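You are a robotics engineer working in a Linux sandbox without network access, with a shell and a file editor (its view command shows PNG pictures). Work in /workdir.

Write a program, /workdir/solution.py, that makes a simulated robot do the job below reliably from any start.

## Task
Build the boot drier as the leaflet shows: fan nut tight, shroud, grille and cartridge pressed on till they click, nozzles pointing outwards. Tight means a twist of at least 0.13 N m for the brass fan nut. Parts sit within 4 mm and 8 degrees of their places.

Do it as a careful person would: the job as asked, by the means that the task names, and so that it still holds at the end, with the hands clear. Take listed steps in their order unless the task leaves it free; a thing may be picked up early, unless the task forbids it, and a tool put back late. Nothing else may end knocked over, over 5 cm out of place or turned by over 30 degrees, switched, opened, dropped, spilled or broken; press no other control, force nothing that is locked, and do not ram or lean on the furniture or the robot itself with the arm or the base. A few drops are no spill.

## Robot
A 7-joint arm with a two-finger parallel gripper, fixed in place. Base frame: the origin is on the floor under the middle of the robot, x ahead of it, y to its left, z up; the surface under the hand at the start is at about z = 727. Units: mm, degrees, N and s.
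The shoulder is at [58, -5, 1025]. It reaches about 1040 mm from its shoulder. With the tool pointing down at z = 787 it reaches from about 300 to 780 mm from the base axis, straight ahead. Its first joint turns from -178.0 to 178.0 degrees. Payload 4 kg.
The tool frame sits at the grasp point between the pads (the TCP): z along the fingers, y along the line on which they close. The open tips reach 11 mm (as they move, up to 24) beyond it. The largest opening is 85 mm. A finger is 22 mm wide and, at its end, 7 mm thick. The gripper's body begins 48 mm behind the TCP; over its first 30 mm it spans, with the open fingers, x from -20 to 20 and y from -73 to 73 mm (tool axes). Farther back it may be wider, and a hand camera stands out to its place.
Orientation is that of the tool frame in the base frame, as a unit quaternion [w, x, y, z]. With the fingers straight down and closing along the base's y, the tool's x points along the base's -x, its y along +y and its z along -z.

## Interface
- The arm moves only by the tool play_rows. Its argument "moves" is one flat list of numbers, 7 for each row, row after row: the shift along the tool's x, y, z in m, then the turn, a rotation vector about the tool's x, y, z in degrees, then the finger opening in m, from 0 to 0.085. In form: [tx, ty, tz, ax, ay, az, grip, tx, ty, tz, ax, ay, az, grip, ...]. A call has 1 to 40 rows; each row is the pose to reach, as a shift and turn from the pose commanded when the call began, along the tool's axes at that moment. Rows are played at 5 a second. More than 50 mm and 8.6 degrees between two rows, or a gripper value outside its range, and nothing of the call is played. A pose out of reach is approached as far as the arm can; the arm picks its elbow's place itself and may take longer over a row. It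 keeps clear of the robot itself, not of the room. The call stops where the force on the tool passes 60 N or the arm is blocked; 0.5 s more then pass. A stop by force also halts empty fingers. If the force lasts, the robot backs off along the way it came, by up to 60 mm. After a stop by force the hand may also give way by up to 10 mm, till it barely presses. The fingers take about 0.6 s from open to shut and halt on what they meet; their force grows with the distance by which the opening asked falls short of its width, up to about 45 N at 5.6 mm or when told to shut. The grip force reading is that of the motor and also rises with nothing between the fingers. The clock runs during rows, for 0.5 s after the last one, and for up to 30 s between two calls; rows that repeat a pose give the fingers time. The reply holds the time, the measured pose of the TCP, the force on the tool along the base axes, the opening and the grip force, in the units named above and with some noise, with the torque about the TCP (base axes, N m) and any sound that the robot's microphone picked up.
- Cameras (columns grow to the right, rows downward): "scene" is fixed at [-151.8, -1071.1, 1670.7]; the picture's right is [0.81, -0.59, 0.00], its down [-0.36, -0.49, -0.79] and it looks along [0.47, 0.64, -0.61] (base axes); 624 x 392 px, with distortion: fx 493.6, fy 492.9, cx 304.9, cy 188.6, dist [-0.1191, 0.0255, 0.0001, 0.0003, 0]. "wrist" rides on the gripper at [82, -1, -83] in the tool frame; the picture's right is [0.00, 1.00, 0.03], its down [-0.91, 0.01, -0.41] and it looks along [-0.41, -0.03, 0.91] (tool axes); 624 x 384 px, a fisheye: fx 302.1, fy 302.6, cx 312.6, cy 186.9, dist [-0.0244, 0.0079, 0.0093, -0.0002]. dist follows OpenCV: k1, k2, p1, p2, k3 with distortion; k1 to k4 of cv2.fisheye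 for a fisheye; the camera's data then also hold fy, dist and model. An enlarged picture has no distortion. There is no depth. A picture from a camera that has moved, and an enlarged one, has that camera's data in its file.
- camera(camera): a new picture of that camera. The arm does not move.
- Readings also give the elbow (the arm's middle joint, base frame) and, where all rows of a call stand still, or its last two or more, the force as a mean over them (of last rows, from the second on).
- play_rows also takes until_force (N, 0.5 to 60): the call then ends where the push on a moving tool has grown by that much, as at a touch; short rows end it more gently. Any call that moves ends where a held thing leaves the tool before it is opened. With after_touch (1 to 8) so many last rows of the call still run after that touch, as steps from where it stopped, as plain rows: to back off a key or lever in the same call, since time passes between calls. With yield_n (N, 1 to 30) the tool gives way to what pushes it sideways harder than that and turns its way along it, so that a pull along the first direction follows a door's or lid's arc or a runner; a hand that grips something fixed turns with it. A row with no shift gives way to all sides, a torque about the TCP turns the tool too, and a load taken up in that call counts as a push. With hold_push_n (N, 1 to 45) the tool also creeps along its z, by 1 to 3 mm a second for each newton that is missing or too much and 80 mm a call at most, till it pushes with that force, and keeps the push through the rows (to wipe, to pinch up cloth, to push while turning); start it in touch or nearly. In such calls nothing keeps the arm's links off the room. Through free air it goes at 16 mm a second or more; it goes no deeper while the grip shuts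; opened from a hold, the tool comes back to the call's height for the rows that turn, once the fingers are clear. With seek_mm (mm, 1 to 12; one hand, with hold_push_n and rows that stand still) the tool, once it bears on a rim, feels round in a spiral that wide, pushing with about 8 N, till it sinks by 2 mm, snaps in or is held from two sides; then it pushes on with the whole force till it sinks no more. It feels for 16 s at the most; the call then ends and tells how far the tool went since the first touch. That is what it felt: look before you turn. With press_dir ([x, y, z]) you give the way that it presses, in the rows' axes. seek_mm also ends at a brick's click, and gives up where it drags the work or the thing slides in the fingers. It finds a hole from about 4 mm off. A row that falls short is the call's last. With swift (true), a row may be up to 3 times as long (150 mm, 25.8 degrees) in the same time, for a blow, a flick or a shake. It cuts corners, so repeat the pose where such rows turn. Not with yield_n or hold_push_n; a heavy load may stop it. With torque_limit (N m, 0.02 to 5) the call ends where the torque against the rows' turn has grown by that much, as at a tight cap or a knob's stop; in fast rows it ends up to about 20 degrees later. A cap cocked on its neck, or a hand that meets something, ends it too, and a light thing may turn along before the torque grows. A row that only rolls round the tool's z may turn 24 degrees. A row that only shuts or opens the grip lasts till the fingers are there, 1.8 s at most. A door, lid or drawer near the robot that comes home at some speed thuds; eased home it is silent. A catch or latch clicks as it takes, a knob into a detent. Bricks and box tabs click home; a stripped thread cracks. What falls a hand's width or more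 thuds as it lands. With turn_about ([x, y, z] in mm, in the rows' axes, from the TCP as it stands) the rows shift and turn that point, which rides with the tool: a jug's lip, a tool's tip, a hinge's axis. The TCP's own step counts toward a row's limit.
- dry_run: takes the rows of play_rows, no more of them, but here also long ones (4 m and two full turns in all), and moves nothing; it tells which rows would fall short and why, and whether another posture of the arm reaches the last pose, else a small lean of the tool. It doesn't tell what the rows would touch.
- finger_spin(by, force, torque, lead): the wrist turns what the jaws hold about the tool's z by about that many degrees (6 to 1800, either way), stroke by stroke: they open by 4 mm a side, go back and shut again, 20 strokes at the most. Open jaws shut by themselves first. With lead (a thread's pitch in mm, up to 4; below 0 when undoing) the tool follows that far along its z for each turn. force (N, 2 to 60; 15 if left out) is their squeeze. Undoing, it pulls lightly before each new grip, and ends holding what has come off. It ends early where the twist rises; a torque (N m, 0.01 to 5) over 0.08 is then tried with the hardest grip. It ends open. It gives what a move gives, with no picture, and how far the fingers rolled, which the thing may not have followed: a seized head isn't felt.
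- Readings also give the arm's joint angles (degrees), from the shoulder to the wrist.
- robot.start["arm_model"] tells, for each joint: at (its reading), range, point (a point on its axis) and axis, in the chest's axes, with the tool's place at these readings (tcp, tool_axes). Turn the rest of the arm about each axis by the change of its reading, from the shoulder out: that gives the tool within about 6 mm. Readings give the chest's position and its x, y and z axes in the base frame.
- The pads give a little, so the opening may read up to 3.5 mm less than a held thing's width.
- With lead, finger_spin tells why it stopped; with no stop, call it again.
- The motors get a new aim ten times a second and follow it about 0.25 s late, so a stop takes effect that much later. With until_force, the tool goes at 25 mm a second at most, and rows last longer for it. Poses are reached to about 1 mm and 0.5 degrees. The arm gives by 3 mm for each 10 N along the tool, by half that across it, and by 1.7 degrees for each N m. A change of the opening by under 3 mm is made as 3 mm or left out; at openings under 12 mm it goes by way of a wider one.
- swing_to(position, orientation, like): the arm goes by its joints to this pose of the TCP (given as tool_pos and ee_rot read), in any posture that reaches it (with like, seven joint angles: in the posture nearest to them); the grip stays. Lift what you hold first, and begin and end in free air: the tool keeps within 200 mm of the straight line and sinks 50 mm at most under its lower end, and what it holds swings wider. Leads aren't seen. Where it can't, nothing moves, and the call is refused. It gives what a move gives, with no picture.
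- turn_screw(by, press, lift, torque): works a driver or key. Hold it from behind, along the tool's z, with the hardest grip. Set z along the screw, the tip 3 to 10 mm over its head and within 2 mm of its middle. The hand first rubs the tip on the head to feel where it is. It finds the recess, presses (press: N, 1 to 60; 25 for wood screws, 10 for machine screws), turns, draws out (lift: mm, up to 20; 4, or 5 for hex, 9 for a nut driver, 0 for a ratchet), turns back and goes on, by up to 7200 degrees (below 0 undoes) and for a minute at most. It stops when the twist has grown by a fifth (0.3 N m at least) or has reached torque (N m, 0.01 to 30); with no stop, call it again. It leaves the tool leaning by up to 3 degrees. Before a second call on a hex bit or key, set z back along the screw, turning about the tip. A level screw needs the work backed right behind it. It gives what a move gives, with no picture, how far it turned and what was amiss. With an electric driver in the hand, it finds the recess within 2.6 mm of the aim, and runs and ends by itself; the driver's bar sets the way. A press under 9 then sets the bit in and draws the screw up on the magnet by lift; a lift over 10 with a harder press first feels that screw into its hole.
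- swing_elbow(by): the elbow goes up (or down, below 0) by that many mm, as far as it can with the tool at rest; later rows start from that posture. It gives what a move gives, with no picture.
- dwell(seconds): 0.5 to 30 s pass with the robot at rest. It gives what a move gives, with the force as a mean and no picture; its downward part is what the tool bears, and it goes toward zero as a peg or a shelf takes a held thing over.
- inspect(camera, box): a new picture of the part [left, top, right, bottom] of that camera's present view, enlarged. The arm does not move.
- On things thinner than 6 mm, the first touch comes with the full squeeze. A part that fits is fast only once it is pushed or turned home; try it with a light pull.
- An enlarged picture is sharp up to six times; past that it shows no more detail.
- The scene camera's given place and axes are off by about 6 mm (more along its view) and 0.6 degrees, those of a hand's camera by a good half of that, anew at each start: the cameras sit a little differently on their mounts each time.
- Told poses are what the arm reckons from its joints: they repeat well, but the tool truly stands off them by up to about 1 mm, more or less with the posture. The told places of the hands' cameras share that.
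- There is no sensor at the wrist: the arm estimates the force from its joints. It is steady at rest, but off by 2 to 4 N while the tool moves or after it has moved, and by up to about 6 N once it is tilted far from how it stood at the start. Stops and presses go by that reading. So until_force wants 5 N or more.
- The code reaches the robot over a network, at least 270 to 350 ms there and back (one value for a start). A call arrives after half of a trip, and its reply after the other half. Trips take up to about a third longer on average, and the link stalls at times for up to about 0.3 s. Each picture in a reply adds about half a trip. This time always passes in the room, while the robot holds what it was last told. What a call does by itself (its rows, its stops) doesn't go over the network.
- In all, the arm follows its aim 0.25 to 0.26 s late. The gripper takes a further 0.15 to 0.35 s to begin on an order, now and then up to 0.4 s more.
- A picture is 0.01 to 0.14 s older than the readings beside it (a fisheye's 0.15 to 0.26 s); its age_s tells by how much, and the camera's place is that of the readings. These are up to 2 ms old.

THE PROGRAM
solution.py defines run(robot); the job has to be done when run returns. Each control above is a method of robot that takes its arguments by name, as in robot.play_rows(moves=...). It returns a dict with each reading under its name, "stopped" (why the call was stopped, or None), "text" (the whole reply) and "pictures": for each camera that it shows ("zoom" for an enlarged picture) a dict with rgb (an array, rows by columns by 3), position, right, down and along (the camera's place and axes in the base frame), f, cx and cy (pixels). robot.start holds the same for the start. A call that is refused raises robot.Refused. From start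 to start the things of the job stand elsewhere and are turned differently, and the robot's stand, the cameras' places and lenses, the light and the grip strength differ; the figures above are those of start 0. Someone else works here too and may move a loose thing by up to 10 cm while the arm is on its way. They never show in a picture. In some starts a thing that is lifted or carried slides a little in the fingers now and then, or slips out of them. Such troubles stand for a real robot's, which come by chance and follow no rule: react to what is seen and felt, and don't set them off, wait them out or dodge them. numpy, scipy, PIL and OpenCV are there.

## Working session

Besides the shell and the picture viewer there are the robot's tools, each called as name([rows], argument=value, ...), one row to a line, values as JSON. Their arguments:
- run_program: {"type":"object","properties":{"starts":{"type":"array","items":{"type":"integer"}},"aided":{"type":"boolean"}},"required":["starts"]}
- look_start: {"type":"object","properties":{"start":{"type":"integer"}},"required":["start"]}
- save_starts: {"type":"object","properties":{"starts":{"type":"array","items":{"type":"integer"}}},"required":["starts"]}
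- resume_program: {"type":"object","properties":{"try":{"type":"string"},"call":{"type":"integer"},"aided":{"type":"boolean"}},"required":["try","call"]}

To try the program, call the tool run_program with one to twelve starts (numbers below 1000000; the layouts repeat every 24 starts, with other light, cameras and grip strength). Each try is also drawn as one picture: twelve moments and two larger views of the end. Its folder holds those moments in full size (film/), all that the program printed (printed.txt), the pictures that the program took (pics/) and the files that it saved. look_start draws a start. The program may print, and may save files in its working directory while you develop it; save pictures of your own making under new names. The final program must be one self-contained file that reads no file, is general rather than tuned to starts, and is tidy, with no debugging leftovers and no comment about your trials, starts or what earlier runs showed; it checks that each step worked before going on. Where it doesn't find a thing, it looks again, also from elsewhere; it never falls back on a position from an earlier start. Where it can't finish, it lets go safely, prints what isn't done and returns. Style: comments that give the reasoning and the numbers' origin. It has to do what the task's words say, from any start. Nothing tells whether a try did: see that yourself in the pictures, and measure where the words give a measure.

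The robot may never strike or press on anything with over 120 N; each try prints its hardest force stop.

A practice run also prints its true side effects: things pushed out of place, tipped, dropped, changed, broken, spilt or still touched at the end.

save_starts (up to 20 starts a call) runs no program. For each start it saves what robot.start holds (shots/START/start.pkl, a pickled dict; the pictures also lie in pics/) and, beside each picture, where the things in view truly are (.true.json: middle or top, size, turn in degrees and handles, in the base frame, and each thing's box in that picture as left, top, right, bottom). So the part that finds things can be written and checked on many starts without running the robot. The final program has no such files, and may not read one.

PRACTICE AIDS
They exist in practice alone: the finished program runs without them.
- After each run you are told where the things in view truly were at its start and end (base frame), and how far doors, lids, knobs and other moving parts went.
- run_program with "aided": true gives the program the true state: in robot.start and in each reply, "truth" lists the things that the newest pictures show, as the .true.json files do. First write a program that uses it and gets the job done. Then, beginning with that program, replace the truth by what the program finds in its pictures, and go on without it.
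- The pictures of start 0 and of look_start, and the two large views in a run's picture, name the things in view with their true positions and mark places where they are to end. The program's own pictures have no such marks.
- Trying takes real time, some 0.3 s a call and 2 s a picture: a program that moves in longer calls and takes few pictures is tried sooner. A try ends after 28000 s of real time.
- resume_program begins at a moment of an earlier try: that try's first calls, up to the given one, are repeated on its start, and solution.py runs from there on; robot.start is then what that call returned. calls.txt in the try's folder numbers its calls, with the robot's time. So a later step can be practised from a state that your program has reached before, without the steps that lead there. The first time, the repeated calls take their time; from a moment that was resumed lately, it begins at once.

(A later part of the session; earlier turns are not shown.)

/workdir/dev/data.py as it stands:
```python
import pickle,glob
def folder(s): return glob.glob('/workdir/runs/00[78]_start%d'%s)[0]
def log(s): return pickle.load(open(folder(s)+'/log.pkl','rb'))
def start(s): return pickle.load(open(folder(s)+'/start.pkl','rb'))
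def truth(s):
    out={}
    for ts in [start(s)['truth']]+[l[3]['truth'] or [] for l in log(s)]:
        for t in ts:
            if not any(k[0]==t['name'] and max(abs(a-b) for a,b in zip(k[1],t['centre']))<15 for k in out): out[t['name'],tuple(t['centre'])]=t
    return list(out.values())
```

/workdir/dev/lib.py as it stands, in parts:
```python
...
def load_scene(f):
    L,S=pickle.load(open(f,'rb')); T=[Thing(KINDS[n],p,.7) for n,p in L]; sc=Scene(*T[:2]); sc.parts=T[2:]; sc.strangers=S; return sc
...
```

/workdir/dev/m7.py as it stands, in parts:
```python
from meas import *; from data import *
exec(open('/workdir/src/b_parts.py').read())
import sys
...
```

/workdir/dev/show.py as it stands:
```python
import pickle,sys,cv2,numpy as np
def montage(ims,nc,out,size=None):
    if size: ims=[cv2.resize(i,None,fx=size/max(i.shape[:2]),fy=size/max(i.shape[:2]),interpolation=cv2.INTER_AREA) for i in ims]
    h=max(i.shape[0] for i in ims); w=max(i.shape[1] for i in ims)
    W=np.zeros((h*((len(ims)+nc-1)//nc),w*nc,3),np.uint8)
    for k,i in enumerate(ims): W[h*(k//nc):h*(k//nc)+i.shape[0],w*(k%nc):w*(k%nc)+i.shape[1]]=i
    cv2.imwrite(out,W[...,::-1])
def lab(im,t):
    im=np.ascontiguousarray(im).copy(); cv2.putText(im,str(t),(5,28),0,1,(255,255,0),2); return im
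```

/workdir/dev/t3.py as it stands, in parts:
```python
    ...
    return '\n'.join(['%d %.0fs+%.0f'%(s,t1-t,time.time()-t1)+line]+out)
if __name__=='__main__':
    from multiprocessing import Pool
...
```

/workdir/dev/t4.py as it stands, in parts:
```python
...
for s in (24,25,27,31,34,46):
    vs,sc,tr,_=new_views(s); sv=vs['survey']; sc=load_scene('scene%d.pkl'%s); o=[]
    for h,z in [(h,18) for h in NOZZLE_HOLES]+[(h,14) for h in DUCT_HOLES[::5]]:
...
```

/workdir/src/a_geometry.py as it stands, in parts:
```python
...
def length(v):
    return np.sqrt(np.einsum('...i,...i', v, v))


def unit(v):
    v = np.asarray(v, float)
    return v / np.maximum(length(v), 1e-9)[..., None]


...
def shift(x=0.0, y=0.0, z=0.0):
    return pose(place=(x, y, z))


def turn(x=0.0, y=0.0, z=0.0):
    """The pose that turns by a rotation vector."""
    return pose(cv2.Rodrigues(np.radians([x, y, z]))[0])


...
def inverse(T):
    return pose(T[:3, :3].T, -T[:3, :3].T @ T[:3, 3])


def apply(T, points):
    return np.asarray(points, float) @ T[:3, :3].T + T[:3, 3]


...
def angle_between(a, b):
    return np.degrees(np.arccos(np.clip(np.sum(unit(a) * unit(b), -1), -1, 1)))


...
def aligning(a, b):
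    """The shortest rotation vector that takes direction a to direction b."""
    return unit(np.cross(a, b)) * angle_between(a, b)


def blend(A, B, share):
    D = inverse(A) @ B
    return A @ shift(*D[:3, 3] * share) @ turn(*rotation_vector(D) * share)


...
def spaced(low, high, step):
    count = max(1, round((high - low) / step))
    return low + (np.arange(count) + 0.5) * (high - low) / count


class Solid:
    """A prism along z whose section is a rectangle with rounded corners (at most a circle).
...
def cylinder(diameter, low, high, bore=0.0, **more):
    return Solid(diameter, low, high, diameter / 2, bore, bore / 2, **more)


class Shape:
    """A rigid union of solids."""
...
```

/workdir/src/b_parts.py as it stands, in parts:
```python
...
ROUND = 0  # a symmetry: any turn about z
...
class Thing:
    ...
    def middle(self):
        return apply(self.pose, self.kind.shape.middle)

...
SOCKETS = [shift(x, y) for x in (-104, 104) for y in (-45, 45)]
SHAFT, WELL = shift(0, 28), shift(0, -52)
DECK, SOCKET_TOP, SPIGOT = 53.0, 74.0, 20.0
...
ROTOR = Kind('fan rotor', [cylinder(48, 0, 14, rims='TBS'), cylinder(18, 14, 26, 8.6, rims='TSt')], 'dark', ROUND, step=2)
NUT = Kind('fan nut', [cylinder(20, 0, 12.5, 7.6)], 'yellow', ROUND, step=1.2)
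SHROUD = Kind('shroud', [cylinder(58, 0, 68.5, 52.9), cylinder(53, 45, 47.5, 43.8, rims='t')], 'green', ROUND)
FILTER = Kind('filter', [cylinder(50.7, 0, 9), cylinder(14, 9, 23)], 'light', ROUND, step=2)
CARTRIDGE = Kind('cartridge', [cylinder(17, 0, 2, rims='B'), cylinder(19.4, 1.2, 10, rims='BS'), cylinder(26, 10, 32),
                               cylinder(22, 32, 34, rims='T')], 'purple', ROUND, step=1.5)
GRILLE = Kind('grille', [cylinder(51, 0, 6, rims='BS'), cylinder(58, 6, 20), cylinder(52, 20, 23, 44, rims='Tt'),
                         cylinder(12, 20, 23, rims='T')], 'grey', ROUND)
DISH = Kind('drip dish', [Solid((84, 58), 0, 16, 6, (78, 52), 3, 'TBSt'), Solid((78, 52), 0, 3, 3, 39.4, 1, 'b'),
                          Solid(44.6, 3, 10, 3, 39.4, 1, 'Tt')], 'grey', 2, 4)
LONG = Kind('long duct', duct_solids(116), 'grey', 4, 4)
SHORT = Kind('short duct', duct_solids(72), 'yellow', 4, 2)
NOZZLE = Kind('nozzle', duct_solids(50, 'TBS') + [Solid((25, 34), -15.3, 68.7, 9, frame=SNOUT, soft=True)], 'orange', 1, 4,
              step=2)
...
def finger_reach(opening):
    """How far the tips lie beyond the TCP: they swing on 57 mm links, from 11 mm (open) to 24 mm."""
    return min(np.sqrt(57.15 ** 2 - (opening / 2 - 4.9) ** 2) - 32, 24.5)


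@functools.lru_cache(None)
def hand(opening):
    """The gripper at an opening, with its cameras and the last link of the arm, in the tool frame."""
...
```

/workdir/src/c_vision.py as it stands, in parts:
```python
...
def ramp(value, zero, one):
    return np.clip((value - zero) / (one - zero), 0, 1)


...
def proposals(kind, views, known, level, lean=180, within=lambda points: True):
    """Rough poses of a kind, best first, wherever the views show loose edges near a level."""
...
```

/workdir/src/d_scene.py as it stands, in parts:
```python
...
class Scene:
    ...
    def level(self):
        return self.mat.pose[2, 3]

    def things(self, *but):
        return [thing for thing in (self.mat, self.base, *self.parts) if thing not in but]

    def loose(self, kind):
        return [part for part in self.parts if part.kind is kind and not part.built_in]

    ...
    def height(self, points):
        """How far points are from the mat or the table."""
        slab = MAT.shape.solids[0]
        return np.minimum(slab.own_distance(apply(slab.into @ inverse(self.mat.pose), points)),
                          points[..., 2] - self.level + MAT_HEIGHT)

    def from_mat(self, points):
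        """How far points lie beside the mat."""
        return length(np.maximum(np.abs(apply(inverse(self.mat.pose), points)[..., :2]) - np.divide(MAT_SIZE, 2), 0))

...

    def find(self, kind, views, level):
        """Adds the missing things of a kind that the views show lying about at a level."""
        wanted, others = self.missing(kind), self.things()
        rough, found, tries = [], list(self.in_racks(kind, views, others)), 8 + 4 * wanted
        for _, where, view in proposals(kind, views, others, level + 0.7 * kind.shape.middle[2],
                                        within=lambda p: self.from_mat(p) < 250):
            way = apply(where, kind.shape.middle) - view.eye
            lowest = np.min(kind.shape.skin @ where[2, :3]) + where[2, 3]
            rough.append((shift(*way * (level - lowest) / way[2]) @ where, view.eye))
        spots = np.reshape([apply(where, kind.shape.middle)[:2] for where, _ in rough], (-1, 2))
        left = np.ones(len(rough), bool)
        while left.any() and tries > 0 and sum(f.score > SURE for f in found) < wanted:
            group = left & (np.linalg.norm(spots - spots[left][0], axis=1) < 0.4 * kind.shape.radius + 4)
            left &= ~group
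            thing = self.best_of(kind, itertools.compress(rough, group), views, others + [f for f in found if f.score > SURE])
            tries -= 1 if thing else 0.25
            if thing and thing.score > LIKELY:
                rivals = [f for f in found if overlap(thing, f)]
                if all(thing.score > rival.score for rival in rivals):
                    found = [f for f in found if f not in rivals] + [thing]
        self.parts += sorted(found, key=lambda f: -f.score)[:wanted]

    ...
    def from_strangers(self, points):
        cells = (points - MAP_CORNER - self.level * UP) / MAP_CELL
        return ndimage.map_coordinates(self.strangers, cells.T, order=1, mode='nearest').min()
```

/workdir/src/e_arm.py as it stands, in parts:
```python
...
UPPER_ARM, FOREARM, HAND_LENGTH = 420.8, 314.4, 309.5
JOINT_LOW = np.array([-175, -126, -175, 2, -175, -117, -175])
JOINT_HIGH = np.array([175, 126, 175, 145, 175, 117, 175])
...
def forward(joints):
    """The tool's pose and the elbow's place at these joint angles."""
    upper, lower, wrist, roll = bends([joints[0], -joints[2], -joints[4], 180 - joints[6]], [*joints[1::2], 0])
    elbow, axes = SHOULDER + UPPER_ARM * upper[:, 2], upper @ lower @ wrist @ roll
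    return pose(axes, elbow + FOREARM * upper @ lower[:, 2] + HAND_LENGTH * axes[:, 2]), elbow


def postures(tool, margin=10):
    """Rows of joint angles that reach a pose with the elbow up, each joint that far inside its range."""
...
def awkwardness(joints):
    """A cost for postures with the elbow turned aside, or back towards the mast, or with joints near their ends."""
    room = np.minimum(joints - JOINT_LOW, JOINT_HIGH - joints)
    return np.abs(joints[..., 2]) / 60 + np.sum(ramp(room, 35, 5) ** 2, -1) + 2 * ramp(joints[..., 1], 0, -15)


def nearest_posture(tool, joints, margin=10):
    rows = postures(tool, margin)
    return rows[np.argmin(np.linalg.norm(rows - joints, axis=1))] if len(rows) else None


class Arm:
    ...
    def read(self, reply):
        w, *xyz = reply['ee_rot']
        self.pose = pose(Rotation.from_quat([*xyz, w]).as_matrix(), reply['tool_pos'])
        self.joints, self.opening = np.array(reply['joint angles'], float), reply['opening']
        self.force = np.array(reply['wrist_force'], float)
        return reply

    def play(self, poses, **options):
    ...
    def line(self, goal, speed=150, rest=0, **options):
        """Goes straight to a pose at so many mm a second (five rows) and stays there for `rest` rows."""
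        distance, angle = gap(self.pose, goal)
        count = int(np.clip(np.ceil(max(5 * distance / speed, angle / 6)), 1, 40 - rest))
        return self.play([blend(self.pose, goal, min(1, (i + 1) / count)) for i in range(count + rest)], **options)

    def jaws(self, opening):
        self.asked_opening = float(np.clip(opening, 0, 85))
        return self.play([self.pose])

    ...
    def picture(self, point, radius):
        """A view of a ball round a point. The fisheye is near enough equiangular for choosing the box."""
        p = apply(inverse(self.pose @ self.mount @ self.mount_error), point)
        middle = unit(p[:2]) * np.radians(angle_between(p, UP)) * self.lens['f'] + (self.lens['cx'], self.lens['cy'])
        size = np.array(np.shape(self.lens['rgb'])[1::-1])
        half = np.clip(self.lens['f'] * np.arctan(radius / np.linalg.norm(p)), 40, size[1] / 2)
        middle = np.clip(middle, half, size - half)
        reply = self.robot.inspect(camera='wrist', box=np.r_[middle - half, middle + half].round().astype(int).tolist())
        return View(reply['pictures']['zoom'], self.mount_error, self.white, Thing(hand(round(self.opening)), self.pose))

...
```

```bash
cd /workdir && export OMP_NUM_THREADS=1 && python - <<'E'
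p='src/d_scene.py'; s=open(p).read()
s=s.replace("""        for _, where, view in proposals(kind, views, others, level + 0.7 * kind.shape.middle[2],
                                        within=lambda p: self.from_mat(p) < 250):
""","""        for _, where, view in proposals(kind, views, others, level + 0.7 * kind.shape.middle[2], within=within):
""")
s=s.replace("def find(self, kind, views, level):","def find(self, kind, views, level, within):")
s=s.replace("""order=1, mode='nearest').min()
""","""order=1, mode='nearest')

    def in_the_open(self, points):
        \"\"\"Which points lie near the mat and not within a tall stranger: the leaflet is full of pictures of parts.\"\"\"
        return (self.from_mat(points) < 250) & (self.from_strangers(points * (1, 1, 0) + (self.level + 130) * UP) > -10)
""")
open(p,'w').write(s)

p='src/b_parts.py'; s=open(p).read()
a=s.index("@functools.lru_cache(None)\ndef hand")
s=s[:a]+'''class Hand(Kind):
    """The gripper at an opening, with its cameras and the last link of the arm, in the tool frame."""

    BODY = [Solid((44, 56), -85, -48, 8), Solid((76, 86), -110, -72, 30), cylinder(80, -190, -105),
            cylinder(94, -350, -190), Solid((28, 34), -121, -82, frame=shift(-42)),
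            Solid((44, 44), -116, -80, 5, frame=shift(85)), Solid((50, 24), -128, -100, frame=shift(52)),
            Solid((50, 90), -168, -136, 8, frame=shift(54))]

    def __init__(self, opening):
        y, tip, tips, links = opening / 2, finger_reach(opening), [], []
        for side in (np.eye(4), turn(z=180)):
            tips += [Solid((22, 7), tip - 38, tip, frame=side @ shift(y=y + 3.5)),
                     Solid((20, 8), tip - 48, tip - 6, frame=side @ shift(y=y + 9))]
            links += [self.link(side, (y + 7, tip - 44), (13, -79), 38),
                      self.link(side, (y + 20, tip - 50), (57 + opening / 12, -65 - 0.3 * opening), 28)]
        super().__init__('hand', self.BODY + tips + links, 'grey', 1, marks=tips + links, step=8)
        self.tips, self.bulk = Shape(tips), Shape(self.BODY + links, 8)

    @staticmethod
    def link(side, a, b, width):
        way = np.subtract(b, a)
        frame = shift(0, *np.add(a, b) / 2) @ turn(x=np.degrees(np.arctan2(way[1], way[0]))) @ turn(y=90)
        return Solid((13, np.linalg.norm(way) + 13), -width / 2, width / 2, 6.5, frame=side @ frame)


hand = functools.lru_cache(None)(Hand)
'''
open(p,'w').write(s)

p='src/e_arm.py'; s=open(p).read()
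s=s.replace('''    """A cost for postures with the elbow turned aside, or back towards the mast, or with joints near their ends."""
    room = np.minimum(joints - JOINT_LOW, JOINT_HIGH - joints)
    return np.abs(joints[..., 2]) / 60 + np.sum(ramp(room, 35, 5) ** 2, -1) + 2 * ramp(joints[..., 1], 0, -15)
''','''    """A cost for an elbow turned aside or back towards the mast, joints near their ends and a straight wrist."""
    room = np.minimum(joints - JOINT_LOW, JOINT_HIGH - joints)
    return (np.abs(joints[..., 2]) / 60 + 2 * ramp(joints[..., 1], 0, -15) + np.sum(ramp(room, 35, 5) ** 2, -1)
            + 3 * ramp(np.abs(joints[..., 5]), 25, 5) ** 2)
''')
s=s.replace('''        self.force = np.array(reply['wrist_force'], float)
        return reply
''','''        self.force, self.at_rest = np.array(reply['wrist_force'], float), False
        return reply

    def rest(self):
        """Lets the arm settle: a picture is up to 0.26 s older than the pose that comes with it."""
        if not self.at_rest:
            self.read(self.robot.dwell(seconds=0.5))
            self.at_rest = True
''')
s=s.replace('''        p = apply(inverse(self.pose @ self.mount @ self.mount_error), point)
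''','''        self.rest()
        p = apply(inverse(self.pose @ self.mount @ self.mount_error), point)
''')
s=s.replace('''    def jaws(self, opening):''','''    def settle(self, goal, speed=60):
        """Goes to a pose in free air. A move ends up to 1 mm off, but the readings show that, so it is made good."""
        for _ in range(4):
            distance, angle = gap(self.pose, goal)
            if distance < 0.25 and angle < 0.15:
                break
            self.line(goal, speed, rest=1)

    def jaws(self, opening):''')
open(p,'w').write(s)
E
cat > src/f_planning.py <<'E'


# ---------------------------------------------------------------------------
# Planning: where the hand has room, how it can hold a part, and its way there.
# A cost of 1 is a slight drawback, such as a hand that leans by 60 degrees.
# ---------------------------------------------------------------------------

HOVER = 55.0  # the hand goes straight over this last stretch; that is more than any part is sunk or overlapped
AMPLE = 25.0  # room beyond this is all the same
FOREARM_SHAPE = Shape([cylinder(100, -50, FOREARM + 50)], 15)

# Where the pads can hold a part: the point between them, the way they close (0 is along the part's y), the
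# width there, how far the tips may go past the point (most first; less lets the hand lean more) and a cost.
Grip = collections.namedtuple('Grip', 'point yaw width depths cost')
GRIPS = {
    ROTOR: [Grip((0, 0, 21), 0, 18, (5, 2), 0), Grip((0, 0, 9), 0, 48, (5, 2, -1), 0.3)],
    NUT: [Grip((0, 0, 6.5), 0, 20, (4, 1, -2), 0)],
    SHROUD: [Grip((0, 0, 54), 0, 58, (12, 6), 0), Grip((0, 0, 34), 0, 58, (8, 0), 1)],
    FILTER: [Grip((0, 0, 17), 0, 14, (4, 1, -2), 0), Grip((0, 0, 6), 0, 50.7, (4, 0, -4), 1)],
    CARTRIDGE: [Grip((0, 0, 24), 0, 26, (10, 7, 4, 1), 0)],
    GRILLE: [Grip((0, 0, 13), 0, 58, (5, 2, -1, -3), 0)],
    DISH: [Grip((x, 0, 9), 0, 58, (5.5, 3, 0, -3), abs(x) / 40) for x in (0, -24, 24)],
    LONG: [Grip((0, 0, 100), 0, 32, (12, 8, 4), 0), Grip((0, 0, 70), 0, 32, (8, 4), 1), Grip((0, 0, 34), 0, 32, (8, 4), 2)],
    SHORT: [Grip((0, 0, 56), 0, 32, (12, 8, 4), 0), Grip((0, 0, 34), 0, 32, (8, 4), 1)],
    NOZZLE: [*(Grip((3, 0, 54.5), yaw, 34, (14, 9, 4), 0) for yaw in (0, 180)),
             *(Grip((28, 0, 72), yaw, 34, (10, 5), 0.7) for yaw in (0, 180)),
             *(Grip((0, y, z), yaw, 32, (10, 6, 2), 0.5) for yaw in (90, 270) for y in (-6, 6) for z in (26, 30, 34))],
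}

# The hand at a grip: the part's pose, the tool's, the joints, the opening with which it comes or leaves
# empty, the pose from or to which it does so, and the pose over it with the part lifted.
Stance = collections.namedtuple('Stance', 'cost part tool joints opening aside above')
Plan = collections.namedtuple('Plan', 'cost part grip pick place')


def alike(kind, where):
    """The poses that the kind's symmetry makes the same. Those of a round part include the ones with y level."""
    if kind.folds == ROUND and abs(where[2, 2]) < 0.995:
        where = where @ turn(z=np.degrees(np.arctan2(where[2, 1], where[2, 0])))
    return [where @ turn(z=angle) for angle in np.arange(0, 360, 360 / (kind.folds or 24))]


def lean_of(tool):
    return angle_between(tool[:3, 2], -UP)


class Obstacles:
    """All that the arm has to keep clear of, but for some things."""

    def __init__(self, scene, *but):
        points = np.vstack([thing.skin for thing in scene.things(*but)])
        self.scene, self.points = scene, points[scene.height(points) > 1]

    def room(self, shape, where):
        """The least distance of a shape from the table, the mat and the known things."""
        p = apply(inverse(where), self.points)
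        p = p[np.all((p > shape.bounds[0] - AMPLE) & (p < shape.bounds[1] + AMPLE), 1)]
        return min(shape.distance(p).min(initial=AMPLE), self.scene.height(apply(where, shape.corners)).min())

    def intrusion(self, shape, where):
        """A cost for coming near strangers. Their map errs on the safe side, so this forbids nothing."""
        return (max(AMPLE - self.scene.from_strangers(apply(where, shape.skin)).min(), 0) / 15) ** 2

    def crowding(self, shape, where, least):
        room = self.room(shape, where)
        return np.inf if room < least else 3 * ramp(room, least + 12, least) ** 2 + self.intrusion(shape, where)

    def forearm_crowding(self, joints):
        tool, elbow = forward(joints)
        wrist = apply(tool, -HAND_LENGTH * UP)
        return self.crowding(FOREARM_SHAPE, shift(*elbow) @ turn(*aligning(UP, wrist - elbow)), 10)

    def stance(self, kind, where, hold, width, upward):
        """How the hand can stand at a hold on a part that comes or leaves along `upward`, or None."""
        tool, shut = where @ hold, hand(round(width))
        if self.room(shut.tips, tool) < 1.5:
            return None
        # The fingers open only so far that they have as much room outside as inside.
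        play = 0
        for wider in (2, 3, 5, 8, 11):
            if self.room(hand(min(round(width + 3.5 * wider), 96)).tips, tool) < 1:
                break
            play = wider
        if not play:
            return None
        opening, above, best = round(width + 2 * play), shift(*upward * HOVER) @ tool, None
        gripper = hand(opening)
        cost = 3 / play + self.crowding(gripper.bulk, tool, 4)
        if cost == np.inf or any(self.room(shut.shape, blend(tool, above, share)) < 1.5 for share in (0.3, 0.6, 1)):
            return None
        for way in (-tool[:3, 2], unit(upward - tool[:3, 1] * (upward @ tool[:3, 1]))):
            aside = shift(*way * HOVER) @ tool
            sweep = [blend(tool, aside, share) for share in (0.15, 0.3, 0.6, 1)]
            if any(min(self.room(gripper.shape, T), gripper.shape.distance(apply(inverse(T) @ where, kind.shape.skin)).min()) < 1.5
                   for T in sweep):
                continue
            ends = postures(aside), postures(above)
            for joints in postures(tool) if all(map(len, ends)) else ():
                steps = np.array([joints, *(rows[np.argmin(length(rows - joints))] for rows in ends)])
                total = cost + awkwardness(steps).max()
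                if np.abs(steps - joints).max() < 35 and (not best or total < best.cost):
                    total += self.forearm_crowding(joints)
                    if total < (best.cost if best else np.inf):
                        best = Stance(total, where, tool, joints, opening, aside, above)
        return best

    def best_stance(self, kind, choices, hold, width, upward, bound):
        """The cheapest stance, if under the bound, among poses that come with their least costs in rising order."""
        best = None
        for least, where in choices:
            if least + 0.3 >= bound:
                break
            stance = self.stance(kind, where, hold, width, upward)
            if stance and stance.cost < bound:
                best, bound = stance, stance.cost
        return best

    def plan(self, part, goals, upward, bound=15.0, straight=False):
        """The best way to bring a part to one of the goal poses with one grip, or None if all cost more than the bound.

        A straight grip has the tool along the part's axis.
        """
        def choices(poses, hold):
            costs = [awkwardness(postures(where @ hold)).min(initial=np.inf) for where in poses]
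            return sorted(zip(costs, poses), key=lambda c: c[0])

        holds, best, starts = [], None, alike(part.kind, part.pose)
        for grip, lean in itertools.product(GRIPS[part.kind], [0] if straight else np.arange(-180, 180, 7.5)):
            hold = shift(*grip.point) @ turn(z=grip.yaw) @ turn(y=180 + lean) @ shift(z=-finger_reach(grip.width))
            ends = [[T for T in poses if (T @ hold)[2, 2] < -0.15 and abs((T @ hold)[2, 1]) < 0.5] for poses in (starts, goals)]
            if all(ends):
                cost = grip.cost + sum(min(lean_of(T @ hold) for T in poses) ** 2 for poses in ends) / 60 ** 2
                holds += [(cost + (grip.depths[0] - depth) / 8, grip, hold @ shift(z=depth), ends) for depth in grip.depths]
        for cost, grip, hold, ends in sorted(holds, key=lambda h: h[0]):
            if cost + 0.6 >= bound:
                break
            if hand(round(grip.width + 5)).shape.distance(apply(inverse(hold), part.kind.shape.skin)).min() < 1.5:
                continue
            picks, places = (choices(poses, hold) for poses in ends)
            place = self.best_stance(part.kind, places, hold, grip.width, upward, bound - cost - picks[0][0] - 0.3)
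            pick = place and self.best_stance(part.kind, picks, hold, grip.width, UP, bound - cost - place.cost)
            if pick:
                best = Plan(cost + pick.cost + place.cost, part, grip, pick, place)
                bound = best.cost - 0.1
        return best

    def leg_cost(self, start, end, shapes):
        """A cost for swinging from one posture to another with these (shape, pose in the tool frame) pairs."""
        distance, angle = gap(forward(start)[0], forward(end)[0])
        run = max(distance + 2 * angle, 4 * np.abs(end - start)[:6].max(), 1)
        cost = 0.5 + run / 1000
        for share in spaced(0, 1, 15 / run):
            joints = start + (end - start) * share
            tool = forward(joints)[0]
            for shape, offset in shapes:
                room = self.room(shape, tool @ offset)
                # A part may have been moved since it was seen, so the way should lead over the tallest, too.
                low = ramp(apply(tool @ offset, shape.corners)[:, 2].min() - self.scene.level, LONG.height + 10, 60)
                cost += 1000 * (room < 1) + 3 * ramp(room, AMPLE, 0) ** 3 + 0.2 * low + self.intrusion(shape, tool @ offset) / 3
            cost += min(self.forearm_crowding(joints), 1000)
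        return cost

    def route(self, start, goal, shapes, refused):
        """Stops of (pose, joints) on a clear way from one such stop to another, or None. Refused legs are left out."""
        def aloft(tool, joints):
            for rise, inward in ((60, 0), (120, 0), (120, 60), (200, 40), (200, 130), (280, 90), (280, 220), (60, 120)):
                stop = shift(*rise * UP - inward * unit(tool[:3, 3] * (1, 1, 0))) @ tool
                near = nearest_posture(stop, joints)
                if near is not None and near[1] > -10:
                    stops.append((stop, near))
                    yield (len(stops) - 1,)

        def guess(way):
            return sum(costs.get(leg, 0.5 + gap(stops[leg[0]][0], stops[leg[1]][0])[0] / 1000) for leg in way)

        stops = [start, goal]
        ways = [list(itertools.pairwise((0, *out, *back, 1))) for out, back in itertools.product([(), *aloft(*start)], [(), *aloft(*goal)])]
        costs = {(0, i): np.inf for i, (_, joints) in enumerate(stops) if any(np.allclose(joints, r, atol=3) for r in refused)}
        while guess(way := min(ways, key=guess)) < 1000:
            unknown = [leg for leg in way if leg not in costs]
            if not unknown:
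                return [stops[end] for _, end in way]
            costs[unknown[0]] = self.leg_cost(*(stops[i][1] for i in unknown[0]), shapes)
        return None


class Seat:
    """A part's place: its pose on the base or on the part in another seat, and how deep it goes in or on."""

    def __init__(self, kind, offset, depth, under=None, clicks=False):
        self.kind, self.offset, self.depth, self.under, self.clicks, self.part = kind, offset, depth, under, clicks, None

    def support(self, scene):
        return self.under.part if self.under else scene.base

    def pose(self, scene):
        return self.support(scene).pose @ self.offset


def leaflet(base):
    """The seats in the leaflet's order. Within a step the far sockets come first, so that nothing is reached over."""
    sockets = sorted(SOCKETS, key=lambda socket: -length((base.pose @ socket)[:2, 3]))
    longs = [Seat(LONG, socket @ shift(z=SOCKET_TOP - SPIGOT), SPIGOT) for socket in sockets]
    shorts = [Seat(SHORT, shift(z=LONG.height - SPIGOT), SPIGOT, seat) for seat in longs if seat.offset[0, 3] < 0]
    nozzles = []
    for seat in longs:
        top = next((short for short in shorts if short.under is seat), seat)
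        nozzles.append(Seat(NOZZLE, shift(z=top.kind.height - SPIGOT) @ turn(z=0 if top is seat else 180), SPIGOT, top))
    return [Seat(ROTOR, SHAFT @ shift(z=59), 37),
            Seat(NUT, SHAFT @ shift(z=85), 11),
            Seat(SHROUD, SHAFT @ shift(z=DECK), 7, clicks=True),
            Seat(FILTER, SHAFT @ shift(z=DECK + 47.5), 21),
            Seat(CARTRIDGE, WELL @ shift(z=54), 10, clicks=True),
            Seat(GRILLE, SHAFT @ shift(z=DECK + SHROUD.height - 6), 6, clicks=True),
            *(Seat(DISH, socket @ shift(z=DECK), SOCKET_TOP - DECK) for socket in sockets),
            *longs, *shorts, *nozzles]
E
cd dev; cat > t5.py <<'E'
from lib import *
def one(s):
    sc=load_scene('scene%d.pkl'%s); out='%d r%.0f '%(s,length(sc.base.pose[:2,3])); t=time.time()
    if s>100: sc.strangers[:]=100
    for p in sc.loose(NUT): p.pose=shift(*p.middle)@shift(z=-6.25)
    for seat in leaflet(sc.base):
        T=seat.pose(sc); best=None
        for p in sc.loose(seat.kind):
            best=Obstacles(sc,p).plan(p,alike(seat.kind,T),T[:3,2],best.cost if best else 10,seat.kind is NUT) or best
        out+=' %s:'%seat.kind.name.replace('fan ','')[:3]+('%.1f/%.0f/%.0f'%(best.cost,lean_of(best.pick.tool),lean_of(best.place.tool)) if best else 'NONE' if sc.loose(seat.kind) else '?')
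        p=best.part if best else (sc.loose(seat.kind) or [None])[0]
        if p is None: p=Thing(seat.kind,T); sc.parts.append(p)
        p.pose=T; p.built_in=True; seat.part=p
    return out+' %.0fs'%(time.time()-t)
if __name__=='__main__':
    from multiprocessing import Pool
    for r in Pool(2).imap(one,list(map(int,sys.argv[1:]))): print(r,flush=True)
E
sleep 100; grep -c "^1" t3_old.txt; grep -v "^1" t3_old.txt | cut -c1-60 | sort | uniq -c | sort -rn | head -20; timeout 400 python t5.py 24 25
```

```text
0
24 r634  rot:0.6/2/0 nut:0.6/0/0 shr:0.5/0/0 fil:1.4/2/0 car:4.0/20/75 gri:1.1/15/15 dri:0.5/0/0 dri:0.7/12/15 dri:0.8/8/7 dri:2.9/0/0 lon:0.6/0/0 lon:0.5/0/0 lon:0.5/0/0 lon:0.6/7/8 sho:0.6/0/0 sho:NONE noz:NONE noz:NONE noz:4.8/68/67 noz:2.6/52/37 65s
25 r748  rot:1.0/15/11 nut:NONE shr:0.7/15/11 fil:1.4/15/11 car:2.6/15/71 gri:NONE dri:NONE dri:NONE dri:0.9/7/15 dri:1.3/0/5 lon:1.1/30/25 lon:0.8/22/18 lon:0.6/15/10 lon:0.8/22/18 sho:0.9/22/18 sho:0.7/7/3 noz:NONE noz:4.2/22/63 noz:1.4/27/29 noz:NONE 39s
```

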